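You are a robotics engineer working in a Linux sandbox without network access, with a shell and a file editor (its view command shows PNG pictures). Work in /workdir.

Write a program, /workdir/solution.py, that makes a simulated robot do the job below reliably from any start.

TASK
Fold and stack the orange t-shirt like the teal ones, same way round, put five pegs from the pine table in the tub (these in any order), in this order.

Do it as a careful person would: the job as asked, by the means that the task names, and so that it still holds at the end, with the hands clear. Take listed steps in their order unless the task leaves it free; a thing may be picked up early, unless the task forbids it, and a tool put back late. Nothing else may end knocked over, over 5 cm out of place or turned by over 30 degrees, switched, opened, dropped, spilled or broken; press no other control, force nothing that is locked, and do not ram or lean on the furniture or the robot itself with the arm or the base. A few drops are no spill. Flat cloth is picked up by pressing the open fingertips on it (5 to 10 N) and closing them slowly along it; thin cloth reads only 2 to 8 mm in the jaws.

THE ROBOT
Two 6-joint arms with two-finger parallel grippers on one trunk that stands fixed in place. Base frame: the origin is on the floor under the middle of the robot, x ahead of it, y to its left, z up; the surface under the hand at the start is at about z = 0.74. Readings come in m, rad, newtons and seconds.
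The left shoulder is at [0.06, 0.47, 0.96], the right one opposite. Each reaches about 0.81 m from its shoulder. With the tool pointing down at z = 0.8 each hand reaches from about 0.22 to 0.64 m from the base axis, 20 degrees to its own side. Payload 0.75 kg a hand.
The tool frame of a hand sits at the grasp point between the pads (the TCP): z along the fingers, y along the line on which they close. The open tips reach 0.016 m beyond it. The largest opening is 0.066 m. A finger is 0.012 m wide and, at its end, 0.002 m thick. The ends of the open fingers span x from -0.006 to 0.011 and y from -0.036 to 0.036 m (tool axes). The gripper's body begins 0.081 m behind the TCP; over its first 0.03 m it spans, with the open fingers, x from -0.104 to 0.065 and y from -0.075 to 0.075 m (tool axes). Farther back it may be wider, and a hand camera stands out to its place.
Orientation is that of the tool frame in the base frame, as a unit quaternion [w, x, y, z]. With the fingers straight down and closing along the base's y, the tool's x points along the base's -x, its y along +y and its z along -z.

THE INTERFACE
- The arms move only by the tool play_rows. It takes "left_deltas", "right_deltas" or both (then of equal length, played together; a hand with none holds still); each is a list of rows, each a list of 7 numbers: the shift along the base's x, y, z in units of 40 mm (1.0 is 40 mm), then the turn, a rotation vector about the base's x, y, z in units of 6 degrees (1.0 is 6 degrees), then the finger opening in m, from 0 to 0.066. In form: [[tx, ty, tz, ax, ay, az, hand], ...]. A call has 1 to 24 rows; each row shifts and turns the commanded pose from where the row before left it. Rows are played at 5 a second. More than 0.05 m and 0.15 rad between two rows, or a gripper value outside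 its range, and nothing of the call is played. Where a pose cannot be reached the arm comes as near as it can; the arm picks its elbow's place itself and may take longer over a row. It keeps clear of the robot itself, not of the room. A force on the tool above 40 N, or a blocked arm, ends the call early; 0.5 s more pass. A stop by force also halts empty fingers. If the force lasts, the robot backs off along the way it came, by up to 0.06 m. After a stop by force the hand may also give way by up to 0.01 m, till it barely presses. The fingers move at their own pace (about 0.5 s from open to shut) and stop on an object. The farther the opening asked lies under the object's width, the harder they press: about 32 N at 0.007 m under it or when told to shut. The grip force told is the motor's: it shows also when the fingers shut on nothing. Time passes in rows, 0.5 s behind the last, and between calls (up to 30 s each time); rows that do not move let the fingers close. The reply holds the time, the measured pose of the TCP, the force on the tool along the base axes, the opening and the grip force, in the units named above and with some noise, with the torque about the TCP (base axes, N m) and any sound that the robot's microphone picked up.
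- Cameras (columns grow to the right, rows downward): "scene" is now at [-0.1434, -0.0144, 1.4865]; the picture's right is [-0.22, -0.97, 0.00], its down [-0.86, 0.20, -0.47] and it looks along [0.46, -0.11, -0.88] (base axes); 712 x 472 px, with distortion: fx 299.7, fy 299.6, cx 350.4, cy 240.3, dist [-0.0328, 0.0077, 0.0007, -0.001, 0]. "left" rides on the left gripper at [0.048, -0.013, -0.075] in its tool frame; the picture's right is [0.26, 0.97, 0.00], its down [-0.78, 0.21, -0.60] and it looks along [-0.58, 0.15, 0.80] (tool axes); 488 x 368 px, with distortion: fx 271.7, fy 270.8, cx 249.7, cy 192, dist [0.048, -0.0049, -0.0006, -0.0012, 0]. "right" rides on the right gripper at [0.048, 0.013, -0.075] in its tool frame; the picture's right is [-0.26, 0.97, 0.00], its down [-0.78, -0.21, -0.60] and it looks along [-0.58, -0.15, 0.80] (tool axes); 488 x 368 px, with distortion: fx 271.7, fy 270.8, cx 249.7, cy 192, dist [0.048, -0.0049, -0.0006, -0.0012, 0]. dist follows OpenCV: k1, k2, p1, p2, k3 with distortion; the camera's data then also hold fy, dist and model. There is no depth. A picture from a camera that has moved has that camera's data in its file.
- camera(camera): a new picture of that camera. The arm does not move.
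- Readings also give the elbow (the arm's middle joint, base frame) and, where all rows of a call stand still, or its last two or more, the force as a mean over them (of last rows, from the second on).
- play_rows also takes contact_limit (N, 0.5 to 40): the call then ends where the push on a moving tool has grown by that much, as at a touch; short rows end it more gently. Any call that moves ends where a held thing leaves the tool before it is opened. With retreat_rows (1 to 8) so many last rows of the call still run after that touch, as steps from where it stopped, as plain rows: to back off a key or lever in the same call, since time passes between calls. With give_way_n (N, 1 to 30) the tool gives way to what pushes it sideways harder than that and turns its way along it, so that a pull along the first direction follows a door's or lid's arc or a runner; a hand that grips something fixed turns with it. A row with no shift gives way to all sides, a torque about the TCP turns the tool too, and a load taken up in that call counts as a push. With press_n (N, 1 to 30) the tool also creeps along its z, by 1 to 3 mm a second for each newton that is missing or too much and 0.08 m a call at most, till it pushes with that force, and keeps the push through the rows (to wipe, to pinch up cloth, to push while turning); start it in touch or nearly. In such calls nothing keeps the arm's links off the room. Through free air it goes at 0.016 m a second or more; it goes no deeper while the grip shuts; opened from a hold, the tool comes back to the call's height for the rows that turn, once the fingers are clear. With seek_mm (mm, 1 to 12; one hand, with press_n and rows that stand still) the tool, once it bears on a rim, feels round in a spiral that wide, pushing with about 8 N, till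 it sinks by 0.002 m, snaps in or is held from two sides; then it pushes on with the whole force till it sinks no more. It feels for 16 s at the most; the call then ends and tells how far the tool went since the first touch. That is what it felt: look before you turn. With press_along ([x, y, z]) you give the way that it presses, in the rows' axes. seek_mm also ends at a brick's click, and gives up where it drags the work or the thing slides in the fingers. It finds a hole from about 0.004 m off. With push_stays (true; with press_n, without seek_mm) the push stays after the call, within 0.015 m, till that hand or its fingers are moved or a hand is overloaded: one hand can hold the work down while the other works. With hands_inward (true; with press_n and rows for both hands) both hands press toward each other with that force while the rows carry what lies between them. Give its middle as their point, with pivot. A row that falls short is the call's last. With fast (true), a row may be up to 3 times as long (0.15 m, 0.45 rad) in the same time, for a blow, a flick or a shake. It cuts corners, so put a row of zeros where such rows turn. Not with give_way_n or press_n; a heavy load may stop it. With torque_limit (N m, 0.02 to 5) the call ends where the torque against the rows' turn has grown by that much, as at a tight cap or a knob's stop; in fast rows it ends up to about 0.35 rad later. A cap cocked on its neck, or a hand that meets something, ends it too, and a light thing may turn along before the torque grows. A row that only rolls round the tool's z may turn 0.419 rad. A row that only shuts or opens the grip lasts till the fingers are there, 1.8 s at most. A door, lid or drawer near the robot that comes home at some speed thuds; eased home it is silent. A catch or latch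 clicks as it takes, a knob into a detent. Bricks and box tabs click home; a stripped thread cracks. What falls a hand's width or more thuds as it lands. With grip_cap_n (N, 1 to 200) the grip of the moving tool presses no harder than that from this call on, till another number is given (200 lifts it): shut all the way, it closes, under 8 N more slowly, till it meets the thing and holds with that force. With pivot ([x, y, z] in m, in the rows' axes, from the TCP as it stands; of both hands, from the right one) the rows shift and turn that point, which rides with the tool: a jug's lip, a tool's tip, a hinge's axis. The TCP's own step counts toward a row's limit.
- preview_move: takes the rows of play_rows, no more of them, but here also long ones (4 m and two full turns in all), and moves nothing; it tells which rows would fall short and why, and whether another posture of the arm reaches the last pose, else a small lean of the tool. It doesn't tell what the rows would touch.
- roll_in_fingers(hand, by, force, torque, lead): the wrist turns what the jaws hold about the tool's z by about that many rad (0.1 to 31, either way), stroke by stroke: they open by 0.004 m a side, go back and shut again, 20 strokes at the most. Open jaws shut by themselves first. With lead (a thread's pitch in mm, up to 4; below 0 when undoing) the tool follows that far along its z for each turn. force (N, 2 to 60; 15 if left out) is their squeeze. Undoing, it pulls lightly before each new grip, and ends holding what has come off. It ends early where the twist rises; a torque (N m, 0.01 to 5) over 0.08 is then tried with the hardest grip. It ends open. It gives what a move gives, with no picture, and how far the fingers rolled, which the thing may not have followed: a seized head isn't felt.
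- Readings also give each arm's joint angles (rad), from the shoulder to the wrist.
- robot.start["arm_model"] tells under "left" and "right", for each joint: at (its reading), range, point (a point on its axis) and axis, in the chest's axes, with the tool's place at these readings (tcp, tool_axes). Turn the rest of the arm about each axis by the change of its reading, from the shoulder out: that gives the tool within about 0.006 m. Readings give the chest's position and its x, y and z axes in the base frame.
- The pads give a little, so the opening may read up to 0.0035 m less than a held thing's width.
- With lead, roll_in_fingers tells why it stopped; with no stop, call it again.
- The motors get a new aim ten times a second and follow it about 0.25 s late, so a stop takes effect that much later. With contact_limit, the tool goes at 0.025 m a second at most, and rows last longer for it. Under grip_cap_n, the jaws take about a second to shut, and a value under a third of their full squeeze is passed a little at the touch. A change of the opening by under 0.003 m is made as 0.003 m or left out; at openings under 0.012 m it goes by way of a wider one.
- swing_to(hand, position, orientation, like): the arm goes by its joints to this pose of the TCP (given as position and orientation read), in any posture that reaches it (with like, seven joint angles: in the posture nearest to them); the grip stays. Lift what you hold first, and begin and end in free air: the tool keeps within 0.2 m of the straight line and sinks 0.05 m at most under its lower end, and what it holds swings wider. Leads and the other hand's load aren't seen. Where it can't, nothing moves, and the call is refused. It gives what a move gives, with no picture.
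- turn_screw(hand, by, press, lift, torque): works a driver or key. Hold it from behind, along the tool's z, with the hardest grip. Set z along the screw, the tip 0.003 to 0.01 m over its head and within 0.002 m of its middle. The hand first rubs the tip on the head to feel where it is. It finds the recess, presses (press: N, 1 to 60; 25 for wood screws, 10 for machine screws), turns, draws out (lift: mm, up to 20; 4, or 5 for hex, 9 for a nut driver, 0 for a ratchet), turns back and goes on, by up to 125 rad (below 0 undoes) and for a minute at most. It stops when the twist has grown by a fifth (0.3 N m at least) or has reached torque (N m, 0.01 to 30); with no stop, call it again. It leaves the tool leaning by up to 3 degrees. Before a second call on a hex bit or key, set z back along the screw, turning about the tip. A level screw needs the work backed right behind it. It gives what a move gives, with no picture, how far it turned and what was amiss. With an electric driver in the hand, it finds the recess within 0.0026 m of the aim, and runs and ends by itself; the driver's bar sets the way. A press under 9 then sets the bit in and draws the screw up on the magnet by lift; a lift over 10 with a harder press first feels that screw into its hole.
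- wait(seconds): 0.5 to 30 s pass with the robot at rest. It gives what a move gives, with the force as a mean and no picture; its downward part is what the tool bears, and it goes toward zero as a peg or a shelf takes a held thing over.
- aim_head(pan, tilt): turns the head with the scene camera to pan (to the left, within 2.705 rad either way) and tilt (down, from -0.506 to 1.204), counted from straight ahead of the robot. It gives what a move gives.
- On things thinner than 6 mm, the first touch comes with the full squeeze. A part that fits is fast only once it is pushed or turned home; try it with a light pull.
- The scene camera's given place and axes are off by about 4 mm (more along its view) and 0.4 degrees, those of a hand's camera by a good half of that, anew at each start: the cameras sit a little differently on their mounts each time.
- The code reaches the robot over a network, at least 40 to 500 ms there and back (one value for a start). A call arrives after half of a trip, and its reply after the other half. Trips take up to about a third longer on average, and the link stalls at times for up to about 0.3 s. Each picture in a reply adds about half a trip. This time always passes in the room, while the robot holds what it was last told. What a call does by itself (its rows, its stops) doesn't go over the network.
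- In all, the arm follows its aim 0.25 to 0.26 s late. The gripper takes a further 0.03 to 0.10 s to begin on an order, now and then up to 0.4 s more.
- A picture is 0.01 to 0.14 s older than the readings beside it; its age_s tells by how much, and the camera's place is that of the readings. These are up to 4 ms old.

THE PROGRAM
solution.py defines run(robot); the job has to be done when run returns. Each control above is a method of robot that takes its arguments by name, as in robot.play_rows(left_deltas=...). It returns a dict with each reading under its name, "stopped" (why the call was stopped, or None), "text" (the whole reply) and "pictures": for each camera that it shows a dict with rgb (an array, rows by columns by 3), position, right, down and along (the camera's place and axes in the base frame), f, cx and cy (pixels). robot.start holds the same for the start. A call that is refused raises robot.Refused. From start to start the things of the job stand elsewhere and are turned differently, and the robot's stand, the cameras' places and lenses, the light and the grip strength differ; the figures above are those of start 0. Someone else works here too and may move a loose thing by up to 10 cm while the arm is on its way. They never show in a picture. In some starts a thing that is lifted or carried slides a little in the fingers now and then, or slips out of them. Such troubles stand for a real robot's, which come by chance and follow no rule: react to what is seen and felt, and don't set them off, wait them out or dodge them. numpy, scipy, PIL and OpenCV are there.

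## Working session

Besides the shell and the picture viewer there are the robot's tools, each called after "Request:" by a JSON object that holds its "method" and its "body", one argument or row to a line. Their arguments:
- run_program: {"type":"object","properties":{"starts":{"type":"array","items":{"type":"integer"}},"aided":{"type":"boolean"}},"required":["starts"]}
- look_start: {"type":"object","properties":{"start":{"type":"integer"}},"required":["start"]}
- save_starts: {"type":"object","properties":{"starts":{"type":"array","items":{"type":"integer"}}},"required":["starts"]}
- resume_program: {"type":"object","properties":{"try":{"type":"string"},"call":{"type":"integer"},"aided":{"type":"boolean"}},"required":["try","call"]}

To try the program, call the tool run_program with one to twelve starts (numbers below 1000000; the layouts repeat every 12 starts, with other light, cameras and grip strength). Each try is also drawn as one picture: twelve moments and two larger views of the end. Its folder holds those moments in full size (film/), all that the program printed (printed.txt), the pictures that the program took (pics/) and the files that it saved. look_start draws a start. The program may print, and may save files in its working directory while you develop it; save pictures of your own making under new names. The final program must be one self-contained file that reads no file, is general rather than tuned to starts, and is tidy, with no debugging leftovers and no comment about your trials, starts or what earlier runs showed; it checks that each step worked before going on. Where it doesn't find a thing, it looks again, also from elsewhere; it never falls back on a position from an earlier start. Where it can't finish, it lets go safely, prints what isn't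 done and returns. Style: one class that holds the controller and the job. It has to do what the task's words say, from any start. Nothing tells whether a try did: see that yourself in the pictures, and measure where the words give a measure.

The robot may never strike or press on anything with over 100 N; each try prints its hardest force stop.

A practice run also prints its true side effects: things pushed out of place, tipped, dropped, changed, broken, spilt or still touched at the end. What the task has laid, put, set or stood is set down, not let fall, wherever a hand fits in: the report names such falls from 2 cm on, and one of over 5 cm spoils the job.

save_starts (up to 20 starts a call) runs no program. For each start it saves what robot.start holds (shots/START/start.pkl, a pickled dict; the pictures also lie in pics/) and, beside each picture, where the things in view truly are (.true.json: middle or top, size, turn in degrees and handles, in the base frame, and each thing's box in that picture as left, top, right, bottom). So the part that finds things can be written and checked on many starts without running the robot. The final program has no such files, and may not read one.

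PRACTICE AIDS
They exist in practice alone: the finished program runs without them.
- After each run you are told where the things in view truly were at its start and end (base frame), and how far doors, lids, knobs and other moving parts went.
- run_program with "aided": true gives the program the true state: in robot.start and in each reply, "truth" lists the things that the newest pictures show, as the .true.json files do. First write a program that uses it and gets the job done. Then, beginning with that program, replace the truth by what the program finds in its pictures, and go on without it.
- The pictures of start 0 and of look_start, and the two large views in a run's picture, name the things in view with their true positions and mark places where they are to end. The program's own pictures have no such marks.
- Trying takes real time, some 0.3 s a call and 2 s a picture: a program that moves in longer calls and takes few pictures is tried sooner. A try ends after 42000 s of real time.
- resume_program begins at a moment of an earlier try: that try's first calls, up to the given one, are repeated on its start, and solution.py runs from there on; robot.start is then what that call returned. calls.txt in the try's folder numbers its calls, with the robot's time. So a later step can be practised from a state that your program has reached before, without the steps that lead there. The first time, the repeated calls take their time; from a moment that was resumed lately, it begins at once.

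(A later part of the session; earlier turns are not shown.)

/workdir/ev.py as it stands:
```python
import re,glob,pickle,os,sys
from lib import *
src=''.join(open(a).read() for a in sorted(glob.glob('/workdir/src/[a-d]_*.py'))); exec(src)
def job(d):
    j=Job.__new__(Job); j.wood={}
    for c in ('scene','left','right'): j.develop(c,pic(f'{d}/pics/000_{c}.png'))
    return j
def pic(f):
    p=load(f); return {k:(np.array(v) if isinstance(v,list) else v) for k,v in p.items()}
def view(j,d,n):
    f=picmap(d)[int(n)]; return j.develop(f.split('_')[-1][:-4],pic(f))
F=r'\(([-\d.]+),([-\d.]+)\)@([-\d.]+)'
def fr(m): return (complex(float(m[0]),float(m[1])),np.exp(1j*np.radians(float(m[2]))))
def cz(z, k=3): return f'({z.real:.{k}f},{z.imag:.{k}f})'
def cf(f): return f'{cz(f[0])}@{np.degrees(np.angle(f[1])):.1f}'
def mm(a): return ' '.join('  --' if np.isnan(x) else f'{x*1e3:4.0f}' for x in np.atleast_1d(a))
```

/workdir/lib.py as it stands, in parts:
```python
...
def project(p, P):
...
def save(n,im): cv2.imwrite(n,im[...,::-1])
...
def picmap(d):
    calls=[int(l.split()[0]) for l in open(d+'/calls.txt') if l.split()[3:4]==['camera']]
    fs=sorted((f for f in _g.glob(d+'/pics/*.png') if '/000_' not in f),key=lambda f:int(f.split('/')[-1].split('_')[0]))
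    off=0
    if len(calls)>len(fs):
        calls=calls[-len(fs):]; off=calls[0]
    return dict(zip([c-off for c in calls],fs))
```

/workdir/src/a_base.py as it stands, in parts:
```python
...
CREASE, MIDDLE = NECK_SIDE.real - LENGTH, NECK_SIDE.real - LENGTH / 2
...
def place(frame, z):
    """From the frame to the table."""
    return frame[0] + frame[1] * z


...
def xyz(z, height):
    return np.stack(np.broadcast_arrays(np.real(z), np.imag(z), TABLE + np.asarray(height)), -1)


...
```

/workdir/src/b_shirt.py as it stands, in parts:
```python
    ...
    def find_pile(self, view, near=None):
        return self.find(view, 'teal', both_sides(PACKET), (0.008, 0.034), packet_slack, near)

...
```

View /workdir/runs/055_start190/film.png

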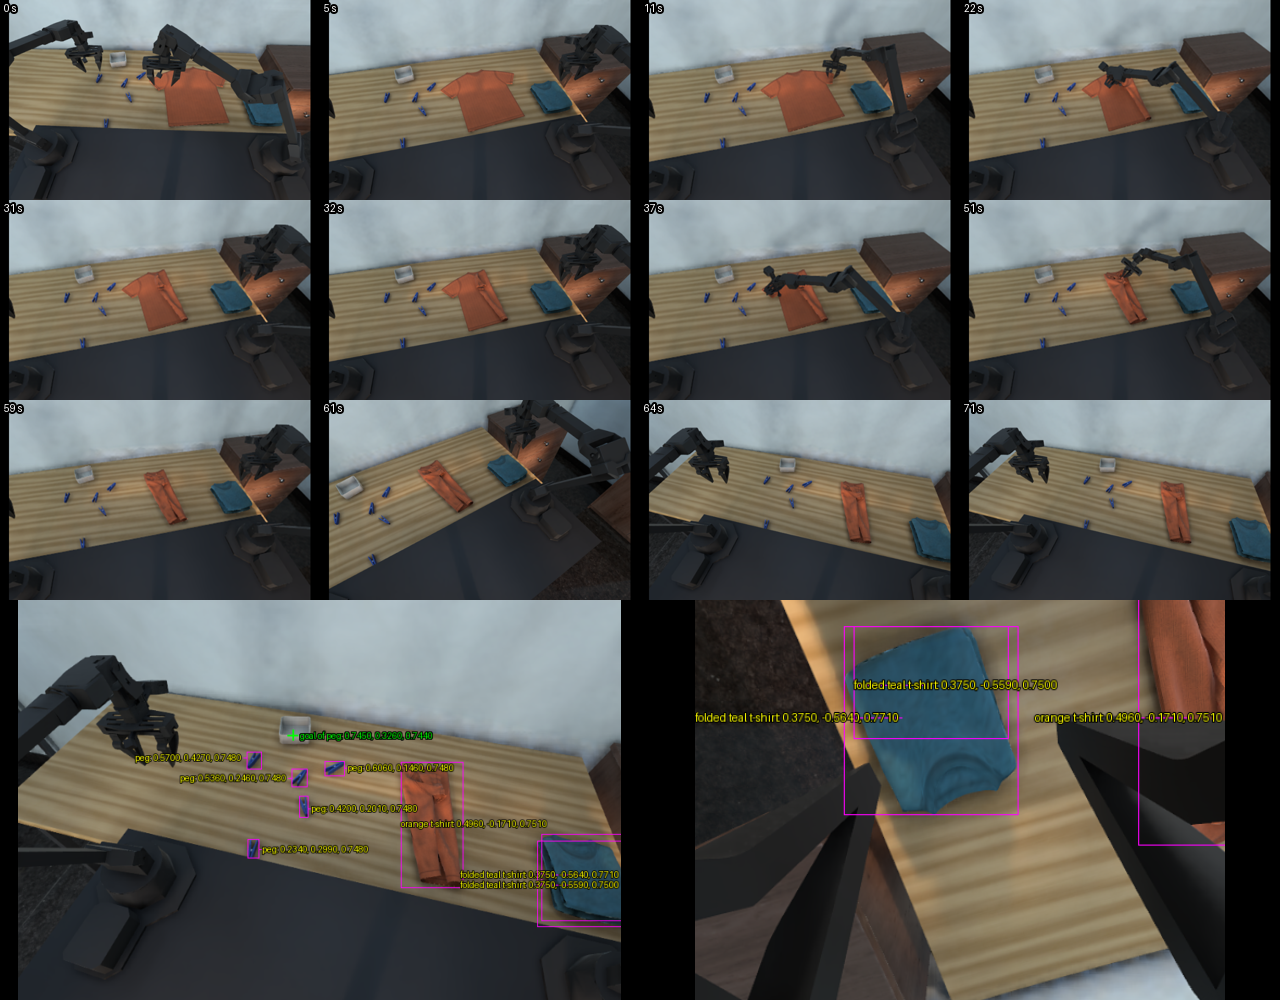

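```bash
cd /workdir && for f in src/v*.py; do echo "== $f"; cat $f | cut -c1-250; done; for d in dev/v16 dev/v19 dev/v21 dev/v23 dev/v24; do echo == $d; ls $d; grep -h -A14 "if not self.go('right', \*path" $d/b_shirt.py | cut -c1-150; done
```

```text
== src/v12.py
D = np.radians
BASE = {'w': 0.036, 'in': 0.003, **dict(anchor=1, line=0.099, du=0.018, hf=0.55, end=(0.016, 0.026), lean=D(35), ro=0.012, sweep=0.055, sdir=0.3,
        how=0.26, diag=D(38), diag1=D(45), hw=0.045, hL=0.035, hanchor=1, slack=0.0, collar=0.47, hx=0.19, ue=0.405,
        tu=0, tL=0.035, tw=0.05, scoop=D(8), tanchor=1, rad=0.15, el=D(35), path='brush')}
STARTS = [0, 1, 2, 3, 4, 5, 7, 8, 9, 10, 11, 12]
def variant(n):
    k = STARTS.index(n); V = {}
    V.update([{}, dict(anchor=0), dict(end=(0.016, 0.034)), dict(lean=D(48), end=(0.018, 0.026))][k % 4])
    V.update({0: dict(how=0.26), 1: dict(how='two'), 7: dict(how='two'), 8: dict(how='pre'), 12: dict(how=0.29), 11: dict(how='pre')}.get(n, {}))
    V.update([{}, dict(hanchor=0)][k // 6])
    V.update([dict(path='brush'), dict(path='low'), dict(path='land')][k % 3])
    V.update([dict(tanchor=1), dict(tanchor=0, scoop=D(3))][k // 3 % 2])
    return V
== src/v13.py
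D = np.radians
BASE = {'w': 0.036, 'in': 0.003, **dict(at=(0.8, 0.65), line=(0.088, 0.1), du=0.004, hf=0.6, end=(0.038, 0.032), lean=D(35), ro=0.012, sweep=0.045, sdir=0.3,
        diag=D(45), hw=0.036, hin=0.007-0.007j, hlean=D(15), taut=0.0, yaw=D(70), collar=0.48, hx=0.19, ue=0.39, lr=0.66,
        tu=0.003, tL=0.04, tw=0.055, scoop=D(8), tanchor=1, rad=0.145, el=D(35), path='brush')}
STARTS = [0, 1, 2, 3, 4, 5, 7, 8, 9, 10, 11, 6]
def variant(n):
    k = STARTS.index(n); V = {}
    V.update([{}, dict(diag=D(15), hin=0.004-0.008j, yaw=D(30)), dict(yaw=0, hw=0.042), dict(diag=D(25), hin=0.004-0.008j, yaw=D(60), taut=0.006)][k % 4])
    V.update([dict(path='brush'), dict(path='low'), dict(path='land')][k % 3])
    V.update([{}, dict(tL=0.05, tw=0.064)][k // 6])
    return V
== src/v14.py
D = np.radians
T0, T1, T2, T3 = (0.0, 0.05, 0.035, 0), (0.61, 0.066, 0.045, 0), (0.3, 0.06, 0.042, 0), (0.12, 0.06, 0.045, 1)
BASE = {'w': 0.04, 'in': 0.003, **dict(at=0.5, anchor=1, line=0.1, du=0.016, hf=0.55, end=(0.018, 0.032), lean=0.61, ro=0.012, sweep=0.055, sdir=0.3,
        hw=0.05, hL=0.035, hu=0.012, hanchor=0, slack=0.0, collar=0.49, hx=0.2, ue=0.408, x0=0.245, comp=1, bias=0.003, cap={},
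        tu=-0.005, tries=[T0, T1], el=0.61, flip='W', cL=0.035, cw=0.05, run=0.27, entry=0.12, bulge=0.6, uh=0.13)}
STARTS = [0, 1, 2, 3, 4, 5, 6, 7, 8, 9, 10, 11]
def variant(n):
    k = STARTS.index(n); V = {}
    if k % 2: V.update(cap=dict(grip_cap_n=30))
    if k % 4 >= 2: V.update(anchor=0, w=0.042, line=0.098, end=(0.016, 0.026))
    V.update({0: dict(flip='U'), 7: dict(flip='U', uh=0.17), 10: dict(flip='U', uh=0.11), 5: dict(flip='U', uh=0.15),
              1: dict(tries=[T0, T1]), 2: dict(tries=[T1, T0]), 3: dict(tries=[T2, T1]), 4: dict(tries=[T3, T1]),
              6: dict(tries=[T0, T1]), 8: dict(tries=[T1, T0]), 9: dict(tries=[T2, T1]), 11: dict(tries=[T3, T1])}[n])
    return V
== src/v15.py
BASE = {'w': 0.04, 'in': 0.003, **dict(at=0.5, anchor=1, line=0.098, du=0.016, H=(0.05, 0.05), bow=(0, 0), end=(0.02, 0.032), lean=0.61, ro=0.012, sweep=0.055, sdir=0.3,
        cap={}, sl={}, only='shirt', stop='sides')}
def variant(n):
    k = [0, 1, 2, 3, 4, 5, 6, 7, 8, 9, 10, 11].index(n); V = {}
    H = [0.035, 0.05, 0.065]
    V.update(H=(H[k % 3], H[(k + 1) % 3]), bow=([0, -0.025][k // 3 % 2], [-0.025, 0][k // 3 % 2]))
    if k >= 6: V.update(w=0.032)
    return V
== src/v16.py
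BASE = {'w': 0.036, 'in': 0.0, **dict(line=0.096, du=0.016, H=(0.055, 0.06), bow=(0, -0.012), end=(0.02, 0.028), lean=0.61, ro=0.012, sweep=0.05, sdir=0.3,
        regrip='bb', hw=0.05, hL=0.035, hu=0.012, collar=0.49, hx=0.2, top=0.228, tl=0.84, ue=0.39, x0=0.245, comp=1,
        cL=0.035, cw=0.05, run=0.35, R=0.11, straight=0.16, uh=(0.1, 0.07, 0.105), eu=0.02, eh=0.066, el=0.5)}
def variant(n):
    k = n % 12; V = {}
    if k % 2: V.update(regrip='cb')
    if k % 4 >= 2: V.update(ro=0.008)
    V.update(uh=[(0.1, 0.09, 0.11), (0.085, 0.06, 0.1), (0.1, 0.06, 0.09)][k % 3])
    if k >= 6: V.update(el=0.0, eh=0.06)
    return V
== src/v17.py
BASE = {'w': 0.036, 'in': 0.0, **dict(line=0.098, du=0.016, H=(0.055, 0.06), bow=(0, -0.012), end=(0.027, 0.028), lean=0.61, ro=0.012, sweep=0.04, sdir=0.3,
        hw=0.05, hL=0.035, hu=0.012, collar=0.49, hx=0.2, top=0.228, tl=0.84, ue=0.365, x0=0.243, comp=1, hs=0,
        run=0.35, R=0.11, trail=0.1, straight=0.16, uh=(0.11, 0.095, 0.11), eu=0.005, eh=0.062, back=0.0, th=0)}
def variant(n):
    k = (n or 0) % 12; V = {}
    if k % 2: V.update(hs=0.04)
    if k % 4 >= 2: V.update(back=0.02, th=-0.004)
    return V
== src/v18.py
BASE = {'w': 0.036, 'in': 0.0, **dict(line=(0.095, 0.101), du=0.016, H=(0.055, 0.06), bow=(0, -0.012), end=(0.027, 0.028), lean=0.61, ro=0.012, sweep=0.04, sdir=0.3,
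        hw=0.05, hL=0.035, hu=0.012, collar=0.49, hx=0.2, top=0.228, tl=0.84, ue=0.355, x0=0.243, comp=1, hs=0, hv=-0.004,
        run=0.35, R=0.11, trail=0.135, straight=0.16, uh=(0.11, 0.095, 0.11), eu=0.005, eh=0.065, back=0.0, th=0.004, peak=0.15)}
def variant(n):
    k = (n or 0) % 12; V = dict(peak=(0.13, 0.15, 0.17)[k % 3])
    if k % 4 < 2: V.update(hs=0.04)
    return V
== src/v19.py
BASE = {'w': 0.036, 'in': 0.0, **dict(line=(0.095, 0.101), du=0.016, H=(0.055, 0.06), bow=(0, -0.012), end=(0.027, 0.028), lean=0.61, ro=0.012, sweep=0.04, sdir=0.3,
        hw=0.05, hL=0.035, hu=0.012, collar=0.49, hx=0.2, top=0.228, tl=0.84, ue=0.355, x0=0.243, comp=1, hs=0.04, hv=-0.004,
        run=0.35, R=0.11, trail=0.124, straight=0.16, uh=(0.095, 0.11), eu=0.005, eh=0.065, back=0.0, th=0.004, peak=0.135,
        fd=(0, 0.04, 0.1, 0.2, 0.35), fh=(0.06, 0.085, 0.11, 0.11, 0.11), ft=(0,) * 5, fl=(0, -0.3, -0.7, -0.5, -0.2), reach=0.67, snaps=(), late=(0.38, 0.31, 0.24, 0.17, 0.06))}
def variant(n):
    k = (n or 0) % 12; V = dict(only='shirt')
    if k % 2: V.update(R=0.08, straight=0.22, reach=0.68)
    if k % 4 >= 2: V.update(uh=(0.08, 0.1), hs=0)
    return V
== src/v20.py
BASE = {'w': 0.036, 'in': 0.0, **dict(line=(0.095, 0.1), du=0.016, H=(0.055, 0.06), bow=(0, -0.012), end=(0.027, 0.028), lean=0.61, ro=0.012, sweep=0.04, sdir=0.3,
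        hw=0.05, hL=0.035, hu=0.012, collar=0.49, hx=0.2, top=0.228, tl=0.84, ue=0.35, x0=0.243, comp=1, hs=0.04, hv=-0.004,
        R=0.08, trail=0.124, straight=0.22, reach=0.68, uh=0.098, eu=0.005, th=0.004, a0=0.18, K=(1.0, 1.5))}
def variant(n):
    k = (n or 0) % 12; V = dict(only='shirt')
    if k % 2: V.update(hs=0)
    return V
== src/v21.py
BASE = {'w': 0.036, 'in': 0.0, **dict(line=(0.095, 0.1), du=0.016, H=(0.055, 0.06), bow=(0, -0.012), end=(0.027, 0.028), lean=0.61, ro=0.012, sweep=0.04, sdir=0.3,
        hw=0.05, hL=0.035, hu=0.012, collar=0.49, hx=0.2, top=0.228, tl=0.84, ue=0.35, x0=0.243, comp=1, hs=0, hv=0.003,
        R=0.08, trail=0.124, straight=0.22, reach=0.68, uh=0.098, eu=0.005, th=0.004, a0=0.18, K=(1.0, 1.5))}
def variant(n):
    k = (n or 0) % 12; V = dict()
    if k % 2: V.update(hv=0.009)
    return V
== src/v22.py
BASE = {'w': 0.036, 'in': 0.0, **dict(line=(0.091, 0.096), du=0.016, H=(0.055, 0.06), bow=(0, -0.012), end=(0.027, 0.028), lean=0.61, ro=0.012, sweep=0.04, sdir=0.3,
        hw=0.05, hL=0.035, hu=0.012, collar=0.49, hx=0.2, top=0.228, tl=0.84, ue=0.35, x0=0.243, comp=1, hs=0, hv=0.0,
        R=0.08, trail=0.124, straight=0.22, reach=0.68, uh=0.098, eu=0.007, th=0.004, a0=0.2, K=(1.0, 1.5))}
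def variant(n):
    k = (n or 0) % 12; V = dict()
    if k % 2: V.update(du=0.027, line=(0.089, 0.094))
    return V
== src/v23.py
BASE = {'w': 0.036, 'in': 0.0, **dict(line=(0.093, 0.098), du=0.025, H=(0.055, 0.06), bow=(-0.011, -0.014), end=(0.027, 0.028), lean=0.61, ro=0.012, sweep=0.04, sdir=0.3,
        hw=0.05, hL=0.035, hu=0.012, collar=0.49, hx=0.2, top=0.228, tl=0.84, ue=0.35, x0=0.243, comp=1, hs=0, hv=0.004,
        R=0.08, trail=0.124, straight=0.22, reach=0.68, uh=0.098, eu=0.007, th=0.004, a0=0.19, K=(1.0, 1.5), pg=-0.005, pw=0.05, ph=0.046, pn=2)}
def variant(n):
    return {}
== src/v24.py
BASE = {}
def variant(n):
    return {}
== src/v25.py
BASE = {}
def variant(n):
    S = [[('tow', 3, 'r', 0.5)], [('tow', 4, 'r', 0.6)], [('tow', 2, 'r', 0.5)],
         [], [], [('tow', 1, 'r', 0.2)],
         [], [], [('tow', 0, 'r', 0.9)], [('tow', 1, 'r', 0.5)], [], [('tow', 4, 'r', 0.35)]]
    return {'only': 'shirt', 'slips': S[n % 12]} if n is not None else {}
== src/v27.py
BASE = dict(peak=0.17, twist=12, only='shirt')
def variant(n):
    return dict(peak=(0.15, 0.17, 0.19)[(n - 108) // 12 % 3])
== src/v28.py
BASE = dict(peak=0.11, twist=12, only='shirt')
A, B = dict(right=0.011, left=0.006), dict(right=0.018, left=0.013)
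def variant(n):
    k = [144, 145, 151, 152, 156, 157, 163, 164, 168, 169, 175, 176].index(n)
    return dict(peak=(0.11, 0.135)[(k + k // 4) % 2], narrow=(A, B)[k // 4 == 1 or k in (8, 11)])
== src/v29.py
BASE = dict(twist=12, only='shirt', narrow=dict(right=0.007, left=0.013), du=0.025, df=0)
def variant(n):
    return dict(du=0.018, df=0.001) if n % 12 in (0, 2, 5, 7, 9, 11) else {}
== src/vr.py
BASE = {}
def variant(n):
    return {}
def variant(n): return dict(only='patting', pats=((0.033-0.611j, -7.8), (0.037-0.602j, -4.3), -0.001+0.016j, 0.048))
== dev/v16
a_base.py
b_shirt.py
c_pegs.py
z_dev.py
        if not self.go('right', *path, step=0.047):
            self.let_go('right')
            return True
        self.note('laid', frame)
        self.go('right', self.shifted('right', up=0.5 * np.clip(self.lag('right')[2], -0.012, 0.012), opening=V['ro']))
        sweep = V['sweep'] * over * np.exp(1j * side * V['sdir'])
        facing, height = grip['facing'] * np.exp(1j * turn), self.command['right'][0][2] - TABLE
        self.go('right', self.aim('right', goal + sweep, height + 0.002, facing, V['ro'], -over * V['lean']), step=0.02)
        self.go('right', self.aim('right', goal + 1.2 * sweep, height + 0.045, facing, 0.02, -over * V['lean']), step=0.025)
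        return True

    def fold_side(self, side, folded):
        """Folds one more side in, and then whatever is left lying outside its fold."""
        _, frame, _ = self.see_shirt(folded)
        goal = frame
== dev/v19
a_base.py
b_shirt.py
c_pegs.py
v19.py
z_dev.py
        if not self.go('right', *path, step=0.047):
            self.let_go('right')
            return True
        self.note('laid', frame)
        self.go('right', self.shifted('right', up=0.5 * np.clip(self.lag('right')[2], -0.012, 0.012), opening=V['ro']))
        sweep = V['sweep'] * over * np.exp(1j * side * V['sdir'])
        facing, height = grip['facing'] * np.exp(1j * turn), self.command['right'][0][2] - TABLE
        self.go('right', self.aim('right', goal + sweep, height + 0.002, facing, V['ro'], -over * V['lean']), step=0.02)
        self.go('right', *[self.aim('right', goal + sweep + over * on, height + rise, facing, width, -over * V['lean'])
                           for on, rise, width in ((0.008, 0.012, 0.03), (0.016, 0.024, 0.05), (0.02, 0.07, 0.05))], step=0.025)
        return True

    def fold_side(self, side, folded):
        """Folds one more side in, and then whatever is left lying outside its fold."""
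        def cuff_in_reach(frame):
== dev/v21
a_base.py
b_shirt.py
c_pegs.py
z_dev.py
        if not self.go('right', *path, step=0.047):
            self.let_go('right')
            return True
        self.note('laid', frame)
        self.go('right', self.shifted('right', up=0.5 * np.clip(self.lag('right')[2], -0.012, 0.012), opening=V['ro']))
        sweep = V['sweep'] * over * np.exp(1j * side * V['sdir'])
        facing, height = grip['facing'] * np.exp(1j * turn), self.command['right'][0][2] - TABLE
        self.go('right', self.aim('right', goal + sweep, height + 0.002, facing, V['ro'], -over * V['lean']), step=0.02)
        self.go('right', *[self.aim('right', goal + sweep + over * on, height + rise, facing, width, -over * V['lean'])
                           for on, rise, width in ((0.008, 0.012, 0.03), (0.016, 0.024, 0.05), (0.02, 0.07, 0.05))], step=0.025)
        return True

    def fold_side(self, side, folded):
        """Folds one more side in, and then whatever is left lying outside its fold."""
        def cuff_in_reach(frame):
== dev/v23
a_base.py
b_shirt.py
c_pegs.py
v12.py
v13.py
v14.py
v15.py
v16.py
v17.py
v18.py
v19.py
v20.py
v21.py
v22.py
v23.py
vr.py
z_dev.py
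        if not self.go('right', *path, step=0.047):
            self.let_go('right')
            return True
        self.note('laid', frame)
        self.go('right', self.shifted('right', up=0.5 * np.clip(self.lag('right')[2], -0.012, 0.012), opening=V['ro']))
        sweep = V['sweep'] * over * np.exp(1j * side * V['sdir'])
        facing, height = grip['facing'] * np.exp(1j * turn), self.command['right'][0][2] - TABLE
        self.go('right', self.aim('right', goal + sweep, height + 0.002, facing, V['ro'], -over * V['lean']), step=0.02)
        self.go('right', *[self.aim('right', goal + sweep + over * on, height + rise, facing, width, -over * V['lean'])
                           for on, rise, width in ((0.008, 0.012, 0.03), (0.016, 0.024, 0.05), (0.02, 0.07, 0.05))], step=0.025)
        return True

    def fold_side(self, side, folded):
        """Folds one more side in, and then whatever is left lying outside its fold."""
        def cuff_in_reach(frame):
== dev/v24
a_base.py
b_shirt.py
c_pegs.py
v12.py
v13.py
v14.py
v15.py
v16.py
v17.py
v18.py
v19.py
v20.py
v21.py
v22.py
v23.py
v24.py
vr.py
z_dev.py
        if not self.go('right', *path, step=0.047):
            self.let_go('right')
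            return True

        def leaving(on, rise, opening):
            return self.aim('right', goal + over * (0.04 * np.exp(0.3j * side) + on), height + rise,
                            grip['facing'] * turn, opening, lean)

        self.go('right', self.shifted('right', up=0.5 * np.clip(self.lag('right')[2], -0.012, 0.012), opening=0.012))
        height = self.command['right'][0][2] - TABLE
        self.go('right', leaving(0, 0.002, 0.012), step=0.02)
        self.go('right', leaving(0.008, 0.012, 0.03), leaving(0.016, 0.024, 0.05), leaving(0.02, 0.07, 0.05), step=0.025)
        return True

    def fold_side(self, side, folded):
```

```bash
cd /workdir && cat side.py; cat sn.py; cat src/z_dev.py | head -50
```

```text
import sys,os; sys.path.insert(0,'/workdir')
from ev import *
rows=[]
for d in sys.argv[1:]:
    d='runs/'+d; L=open(d+'/log.txt').read(); pm=picmap(d); a=[];b=[]; off=min(k for k in pm if k>0)-min(int(x) for x in re.findall(r'FIND #(\d+)',L))
    for m in re.finditer(r'tip=\[([-\d.]+),([-\d.]+),([-\d.]+)\].* L=(\d+).* o=([\d.]+).*\n(?: +!!.*\n)* +SNAP carry (\d+)\n +SNAP side (\d+)',L):
        x,y=float(m[1]),float(m[2]); x=0.5*x+0.22
        im=ortho(load(pm[int(m[6])+off]),0.785,x-0.165,x+0.165,y-0.17,y+0.17,0.0017)[:190,:190]; a.append(np.clip(im*(200/np.percentile(im[...,0],90)),0,255).astype(np.uint8))
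        im=load(pm[int(m[7])+off])['rgb']; b.append(cv2.resize(im[:157:-1,400:60:-1],(190,120),interpolation=cv2.INTER_AREA))
    rows+=[np.hstack(a),np.hstack(b)]
save('/tmp/a.png',np.vstack(rows))
# sn.py out prefix starts tags cols : rectified hand-camera views at SNAP strip/packet and the end (with the pile's outline)
import sys,glob,re,os
from lib import *
out,pre,starts,tags,cols=sys.argv[1:6]; cols=int(cols); res=float(os.environ.get('RES',0.0013)); ims=[]
sts=starts.split(',') if starts!='all' else sorted((d.split('start')[1] for d in glob.glob(f'runs/{pre}_start*')),key=int)
for st in sts:
    d=f'runs/{pre}_start{st}'; L=open(d+'/log.txt').read()
    for tag in tags.split(','):
        F=r'\(([-\d.]+),([-\d.]+)\)@([-\d.]+)'
        u0,u1,vv=(-0.04,0.49,0.15) if tag=='strip' else (0.17,0.5,0.15)
        m=re.findall(rf'SNAP {tag} (\d+) '+F,L); z=0.752
        if tag=='end':
            a=re.findall(r'FIND #\d+ right teal '+F,L); b=re.findall(r'SNAP pat (\d+)',L) or re.findall(r'FIND #(\d+) right orange',L); z=0.795
            m=[(b[-1],*a[0])] if a and b else []
        if not m: ims.append(np.zeros((int((u1-u0)/res),int(2*vv/res),3),np.uint8)); continue
        n,x,y,a=m[-1]; a=np.radians(float(a)); p=load(picmap(d)[int(n)]); o=np.array([float(x),float(y)]); u=np.array([np.cos(a),np.sin(a)])
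        im=ortho_frame(p,o,u,z,u0,u1,-vv,vv,res).astype(np.float32); im=np.clip(im*200/np.percentile(im[...,0],90),0,255).astype(np.uint8)
        if tag=='end':
            P=np.array([[0.223,.0945],[.433,.0945],[.452,.055],[.435,0],[.452,-.055],[.433,-.0945],[.223,-.0945]])
            cv2.polylines(im,[np.round(np.c_[(vv-P[:,1])/res,(u1-P[:,0])/res]).astype(np.int32)],True,(0,255,255),1)
        cv2.putText(im,st,(3,14),0,0.5,(0,0,255),2); ims.append(im)
H=max(i.shape[0] for i in ims); W=max(i.shape[1] for i in ims)
ims=[np.pad(i,((0,H+2-i.shape[0]),(0,W+2-i.shape[1]),(0,0))) for i in ims]
while len(ims)%cols: ims.append(np.zeros_like(ims[0]))
save(out,np.vstack([np.hstack(ims[i:i+cols]) for i in range(0,len(ims),cols)]))


import time
LOG = open('log.txt', 'w')
def say(*a): print(*a, file=LOG, flush=True)
def cz(z, k=3): return f'({z.real:.{k}f},{z.imag:.{k}f})'
def cf(f): return f'{cz(f[0])}@{np.degrees(np.angle(f[1])):.1f}'
class Budget(BaseException): pass
class Spy:
    inject = None
    def __init__(s, robot): s.robot, s.start, s.Refused, s.n, s.truth, s.t0 = robot, robot.start, robot.Refused, 0, {}, time.time()
    def __getattr__(s, name):
        def call(*a, **k):
            if name != 'preview_move': s.n += 1
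            if s.n > 560 or time.time() - s.t0 > 5400: raise Budget()
            if name == 'play_rows' and s.inject:
                hands, frac = s.inject; s.inject = None
                keys = [q for q in k if q.endswith('_deltas')]; n = len(k[keys[0]]); i = min(n - 1, int(frac * n))
                for q in keys:
                    k[q] = k[q][:min(i, 18) + 1]
                    k[q] += [[0] * 6 + [o * (q[0] in hands)] for o in (0.03, 0.03, 0.03, 0, 0)]
                say('   SLIP', s.n, hands, i, n)
                return dict(s.robot.play_rows(**k), stopped='forced slip')
            r = getattr(s.robot, name)(*a, **k)
            for t in r.get('truth') or []:
                s.truth[t['name'] + ('2' if t['name'].startswith('folded') and t['centre'][2] > 0.76 else '')] = t
            return r
        return call
class Dev(Job):
    V = {}; count = 0
    def square_up(s, pile, *a):
        try: super().square_up(pile, *a)
        finally: s.survey(); s.note('stacked'); s.note('end', pile)
    def patting(s):
        pile, seen, offset, top = s.V['pats']
        pile, seen = [(f[0], np.exp(1j * np.radians(f[1]))) for f in (pile, seen)]
        s.adrift = set(HANDS); s.survey(); s.flatten = lambda p: top
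        Job.square_up(s, pile, seen, (pile[0] + offset, pile[1]))
    def park(s, *hands):
        a = s.adrift & set(hands); super().park(*hands)
        for h in a: say('   SWING', h, np.round(s.lag(h) * 1e3), s.state[h + '_joint angles'], s.state['stopped'])
    def move(s, paths, step=0.04, **o):
        import sys
        f = sys._getframe(1)
        while f.f_code.co_name in ('go', 'carry', '<lambda>', '<genexpr>'): f = f.f_back
        c = s.__dict__.setdefault('calls', {}); who = f.f_code.co_name; c[who] = c.get(who, -1) + 1
        for fn, nth, hands, frac in s.V.get('slips', ()):
            if (fn, nth) == (who, c[who]): s.robot.inject = (hands, frac)
        ok = super().move(paths, step, **o)
        for h in paths:
```

```bash
cd /workdir && cat q.py; cat hc.py; cat fq.py; RES=0.0011 python3 sn.py /tmp/k1.png 055 182,185,188,189,191 end 5; RES=0.0011 python3 sn.py /tmp/k2.png 055 182,185,188,189,191 packet 5;  RES=0.0011 python3 sn.py /tmp/k3.png 055 182,185,188,189,191 strip 5; python3 -c "
import cv2,numpy as np
cv2.imwrite('/tmp/a.png',np.vstack([cv2.imread(f'/tmp/k{k}.png') for k in (3,2,1)]))"
```

```text
# q.py prefixes : silhouette measures of the final shirt from the hand camera's top view
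from ev import *
P3=lambda l:[np.array(eval(x)) for x in re.findall(r'\([-\d.]+,[-\d.]+,[-\d.]+\)',l)]
def measure(d):
    T=open(d+'/log.txt').read(); L=T.split('\n'); g=lambda k:[l for l in L if k in l]
    a=re.findall(r'FIND #\d+ right teal '+F,T); b=re.findall(r'SNAP pat (\d+)',T) or re.findall(r'FIND #(\d+) right orange',T)
    if not g('CORNERS end'): return None
    j=job(d); v=view(j,d,b[-1]); f=fr(a[0]); G=j.grid(MIDDLE+0j,0.17,0.16,0.001)
    m=j.mask(v,'orange',place(f,G),0.056); o=cv2.morphologyEx((m>0).astype(np.uint8),cv2.MORPH_OPEN,np.ones((4,4)))
    c=max(cv2.findContours(o,cv2.RETR_EXTERNAL,cv2.CHAIN_APPROX_NONE)[0],key=cv2.contourArea); o[:]=0; cv2.drawContours(o,[c],-1,1,-1)
    h=np.zeros_like(o); cv2.drawContours(h,[cv2.convexHull(c)],-1,1,-1); o|=h&cv2.dilate((m==0).astype(np.uint8),np.ones((5,5)))
    z=G[o>0]-MIDDLE
    pl=max(g('PILE'),key=lambda l:P3(l)[0][2]); p=P3(pl)[0]; turn=np.exp(-1j*np.radians(float(pl.split()[-1])))
    p0=P3(g('TEAL')[0])[0] if g('TEAL') else p; z=(z-(p[0]-p0[0]+1j*(p[1]-p0[1])))*turn
    an=np.radians(np.arange(-20,20,.5)); ar=[np.ptp((z*np.exp(-1j*t)).real)*np.ptp((z*np.exp(-1j*t)).imag) for t in an]; t=an[np.argmin(ar)]; w=z*np.exp(-1j*t)
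    s=g('SHIRT end')[-1]; q=P3(s); neck=(q[4][0]-p[0]+1j*(q[4][1]-p[1]))*turn
    def edge(a,b):
        k=np.round(b*1e3).astype(int); k-=k.min(); e=np.full(k.max()+1,-1.); np.maximum.at(e,k,a); return e.max()-np.median(e[len(e)//10:-len(e)//10])
    return [np.ptp(w.real),np.ptp(w.imag),len(z)*1e-6/min(ar)/10,np.degrees(t)/1e3,-z.real.min()-.1145,z.real.max()-.1145,-z.imag.min()-.0945,z.imag.max()-.0945,
            edge(-w.real,w.imag),edge(w.real,w.imag),edge(-w.imag,w.real),edge(w.imag,w.real),neck.imag,neck.real-.0975,float(s.split('top ')[1].split()[0])-.042,min(x[2] for x in q[:5])-.042]
if __name__=='__main__':
  for p in sys.argv[1:]:
    R=[]
    for d in sorted(glob.glob(f'runs/{p}_*'),key=lambda s:int(s.split('start')[1])):
        r=measure(d)
        if r: R.append(r); print(p,d.split('start')[1],mm(r[:4]),'|',mm(r[4:8]),'|',mm(r[8:12]),'|',mm(r[12:]),re.sub(r"'only': 'shirt',? ?|'|\{|\}",'',open(d+'/log.txt').readline().split(' ',1)[1].strip()))
    for fn in (np.median,np.std): r=fn(R,axis=0); print('      ',mm(r[:4]),'|',mm(r[4:8]),'|',mm(r[8:12]),'|',mm(r[12:]))
  print('          L    W fill  rot | over: near far r l  | stick near far r l  | neck v,u top low')
# hc.py prefixes : hem corners (inner, outer) relative to the hand-neck line: (distance before neck, lateral; + = inner side of the turn)
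import re,glob,sys,numpy as np
P3=lambda l:[np.array(eval(x)) for x in re.findall(r'\([-\d.]+,[-\d.]+,[-\d.]+\)',l)]
c=lambda p:complex(p[0],p[1]); s=lambda z:f'{z.real*1e3:3.0f},{z.imag*1e3:4.0f}'
for p in sys.argv[1:]:
  A=[]
  for d in sorted(glob.glob(f'runs/{p}_start*'),key=lambda s:int(s.split('start')[1])):
    L=open(d+'/log.txt').read().split('\n'); out=[]; done=0
    for i,l in enumerate(L):
        if 'SHIRT packet' in l: q=[c(x) for x in P3(l)]; out.append([-(z-q[4]) for z in q[:2]])
        if 'SHIRT carry' in l and len(out)<5:
            q=[c(x) for x in P3(l)]; h=c(P3(L[i+1])[1]); u=(h-q[4])/abs(h-q[4]); out.append([np.conj((z-q[4])/u) for z in q[:2]])
        if 'SHIRT pat' in l and not done:
            done=1; q=[c(x) for x in P3(l)]; u=(0.223-q[4])/abs(0.223-q[4]); out.append([np.conj((z-q[4])/u) for z in q[:2]]+[q[4]-.435])
    if len(out)==6: A.append(sum(out,[])); print(p,d.split('start')[1].rjust(3),' | '.join(' '.join(map(s,o)) for o in out))
  A=np.array(A); print('median ',' '.join(s(z)+(' |' if k%2 else '') for k,z in enumerate(np.median(A.real,0)+1j*np.median(A.imag,0))))
# fq.py prefix : measures of unaided runs from their pictures -> /tmp/e.png (pile), /tmp/t.png (tub), /tmp/s.png (all top views)
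from ev import *
def tops(d):
    j=job(d); m=picmap(d); R=[n for n in m if 'right' in m[n]]; pos={n:np.array(json.load(open(m[n][:-3]+'json'))['position']) for n in R}
    T=[n for n in R if np.linalg.norm(pos[n]-pos[R[-1]])<0.025]
    j.note=lambda *a:0; s=max(n for n in m if 'scene' in m[n] and n<T[0]); pile=j.find_pile(view(j,d,s))[0]
    return j,T,j.find_pile(view(j,d,T[0]),pile)[0],m
def measure(j,v,f):
    G=j.grid(MIDDLE+0j,0.17,0.16,0.001)
    m=j.mask(v,'orange',place(f,G),0.056); o=cv2.morphologyEx((m>0).astype(np.uint8),cv2.MORPH_OPEN,np.ones((4,4)))
    c=max(cv2.findContours(o,cv2.RETR_EXTERNAL,cv2.CHAIN_APPROX_NONE)[0],key=cv2.contourArea); o[:]=0; cv2.drawContours(o,[c],-1,1,-1)
    h=np.zeros_like(o); cv2.drawContours(h,[cv2.convexHull(c)],-1,1,-1); o|=h&cv2.dilate((m==0).astype(np.uint8),np.ones((5,5)))
    z=G[o>0]-MIDDLE
    an=np.radians(np.arange(-20,20,.5)); ar=[np.ptp((z*np.exp(-1j*t)).real)*np.ptp((z*np.exp(-1j*t)).imag) for t in an]; t=an[np.argmin(ar)]; w=z*np.exp(-1j*t)
    def edge(a,b):
        k=np.round(b*1e3).astype(int); k-=k.min(); e=np.full(k.max()+1,-1.); np.maximum.at(e,k,a); return e.max()-np.median(e[len(e)//10:-len(e)//10])
    try: c=j.collar_offset(v,f)
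    except RuntimeError: c=np.nan+0j
    return [np.ptp(w.real),np.ptp(w.imag),len(z)*1e-6/min(ar)/10,np.degrees(t)/1e3,-z.real.min()-.1145,z.real.max()-.1145,-z.imag.min()-.0945,z.imag.max()-.0945,
            edge(-w.real,w.imag),edge(w.real,w.imag),edge(-w.imag,w.real),edge(w.imag,w.real),c.imag,c.real]
def show(v,f,tag,res):
    im=ortho_frame(v,[f[0].real,f[0].imag],[f[1].real,f[1].imag],0.795,0.18,0.5,-.15,.15,res).astype(np.float32); im=np.clip(im*200/np.percentile(im[...,0],90),0,255).astype(np.uint8)
    P=both_sides(PACKET); cv2.polylines(im,[np.round(np.c_[(.15-P.imag)/res,(.5-P.real)/res]).astype(np.int32)],True,(0,255,255),1); cv2.putText(im,tag,(3,14),0,0.5,(0,0,255),2); return im
def sheet(name,ims,cols):
    ims=ims+[np.zeros_like(ims[0])]*(-len(ims)%cols); save(name,np.vstack([np.hstack(ims[i:i+cols]) for i in range(0,len(ims),cols)]))
if __name__=='__main__':
    E,U,S,R=[],[],[],[]
    for d in sorted(glob.glob(f'runs/{sys.argv[1]}_*')):
        st=d.split('start')[1]
        try: j,T,f,m=tops(d); v=view(j,d,T[-1]); r=measure(j,v,f)
        except Exception as e: print(st,'no top view',e); continue
        R.append(r); print(st,mm(r[:4]),'|',mm(r[4:8]),'|',mm(r[8:12]),'|',mm(r[12:]),len(T)-1,open(d+'/printed.txt').read().strip()[:80])
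        E.append(show(v,f,st,0.0014)); S+=[show(view(j,d,n),f,f'{st[-2:]} #{n}',0.002) for n in T[1:]]
        v=view(j,d,max(n for n in m if 'scene' in m[n])); t=j.find_tub(v)
        im=ortho(v,0.76,0.18,0.86,-0.14,0.5,0.0028).astype(np.float32); U.append(np.clip(im*200/np.percentile(im[...,0],90),0,255).astype(np.uint8))
    for fn in (np.median,np.std): r=fn(R,axis=0); print('      ',mm(r[:4]),'|',mm(r[4:8]),'|',mm(r[8:12]),'|',mm(r[12:]))
    print('          L    W fill  rot | over: near far r l  | stick near far r l  | collar v,u looks')
    sheet('/tmp/e.png',E,6); sheet('/tmp/t.png',U,6); sheet('/tmp/s.png',S,11)
```

View /tmp/a.png

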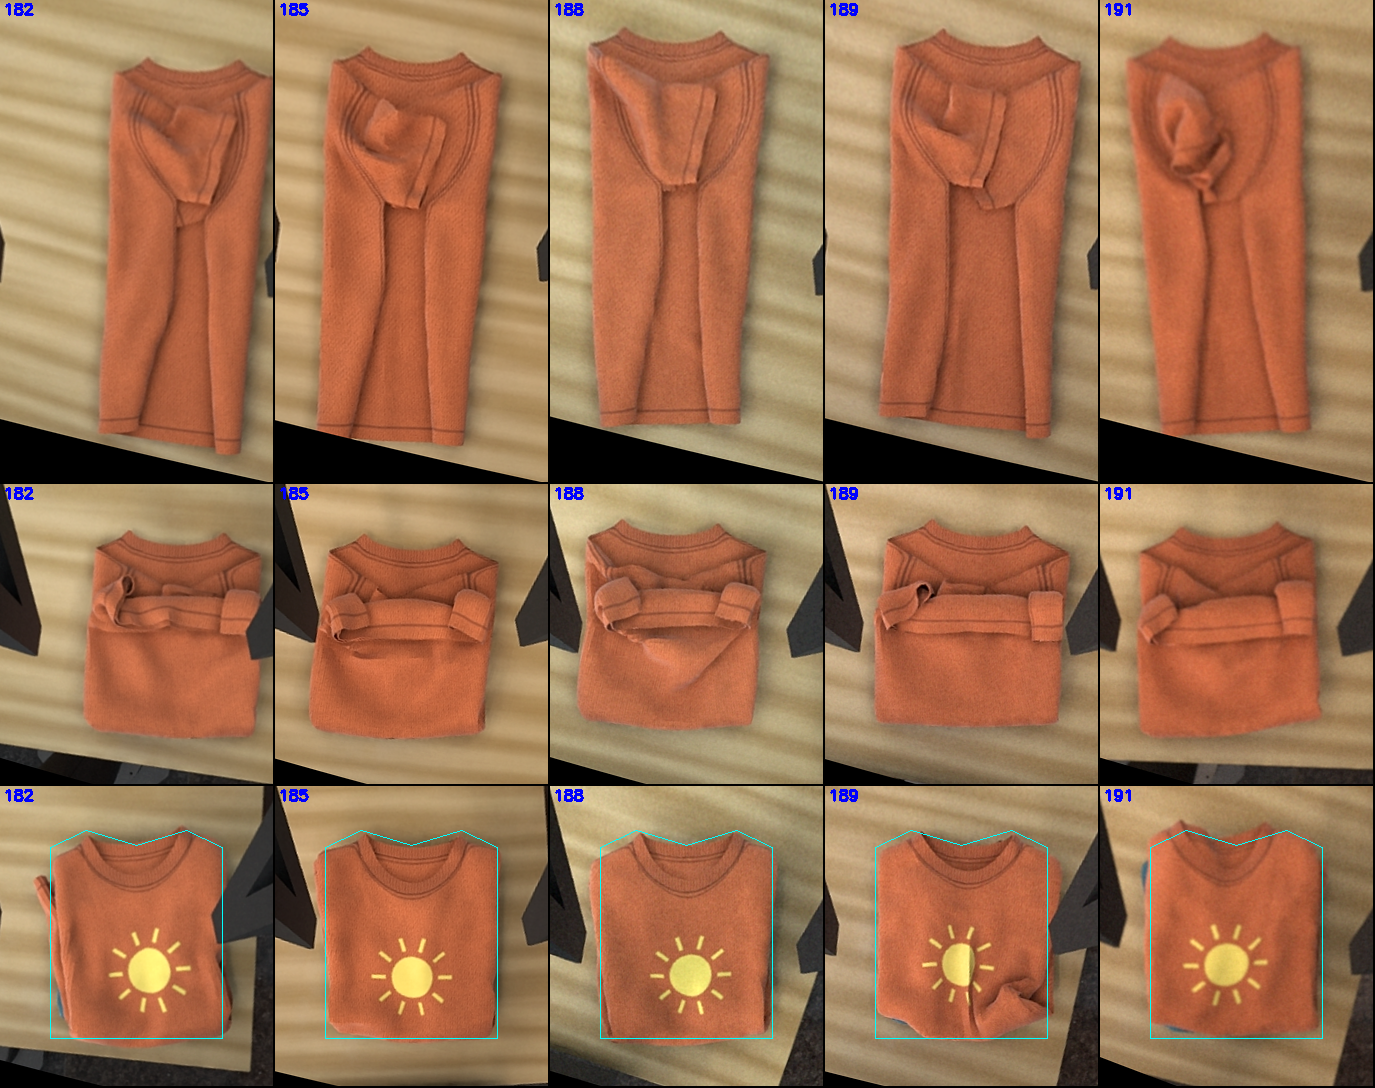

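```bash
cd /workdir && cat ev.py; cat > se.py <<'E'
# se.py prefix : scene camera's last view of the pile, for each try -> /tmp/a.png
from ev import *
ims=[]
for p in sys.argv[1:]:
  for d in sorted(glob.glob(f'runs/{p}_*'),key=lambda s:int(s.split('start')[1])):
    j=job(d); j.note=lambda *a:0; m=picmap(d); S=[n for n in m if 'scene' in m[n]]
    f=j.find_pile(view(j,d,S[0]))
    if not f: continue
    v=view(j,d,S[-1]); c=project(v,xyz(place(f[0],MIDDLE),0.03)).astype(int)
    im=np.pad(v['rgb'],((80,80),(80,80),(0,0)))[c[1]+80-50:c[1]+80+50,c[0]+80-56:c[0]+80+56].astype(np.float32)
    im=cv2.resize(np.clip(im*200/np.percentile(im[...,0],90),0,255).astype(np.uint8),None,fx=2.25,fy=2.25,interpolation=cv2.INTER_CUBIC)
    cv2.putText(im,d.split('start')[1],(3,14),0,0.5,(0,0,255),2); ims.append(im)
ims+=[np.zeros_like(ims[0])]*(-len(ims)%6); save('/tmp/a.png',np.vstack([np.hstack(ims[i:i+6]) for i in range(0,len(ims),6)]))
E
python3 se.py 055 053
```

```text
import re,glob,pickle,os,sys
from lib import *
src=''.join(open(a).read() for a in sorted(glob.glob('/workdir/src/[a-d]_*.py'))); exec(src)
def job(d):
    j=Job.__new__(Job); j.wood={}
    for c in ('scene','left','right'): j.develop(c,pic(f'{d}/pics/000_{c}.png'))
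    return j
def pic(f):
    p=load(f); return {k:(np.array(v) if isinstance(v,list) else v) for k,v in p.items()}
def view(j,d,n):
    f=picmap(d)[int(n)]; return j.develop(f.split('_')[-1][:-4],pic(f))
F=r'\(([-\d.]+),([-\d.]+)\)@([-\d.]+)'
def fr(m): return (complex(float(m[0]),float(m[1])),np.exp(1j*np.radians(float(m[2]))))
def cz(z, k=3): return f'({z.real:.{k}f},{z.imag:.{k}f})'
def cf(f): return f'{cz(f[0])}@{np.degrees(np.angle(f[1])):.1f}'
def mm(a): return ' '.join('  --' if np.isnan(x) else f'{x*1e3:4.0f}' for x in np.atleast_1d(a))
```

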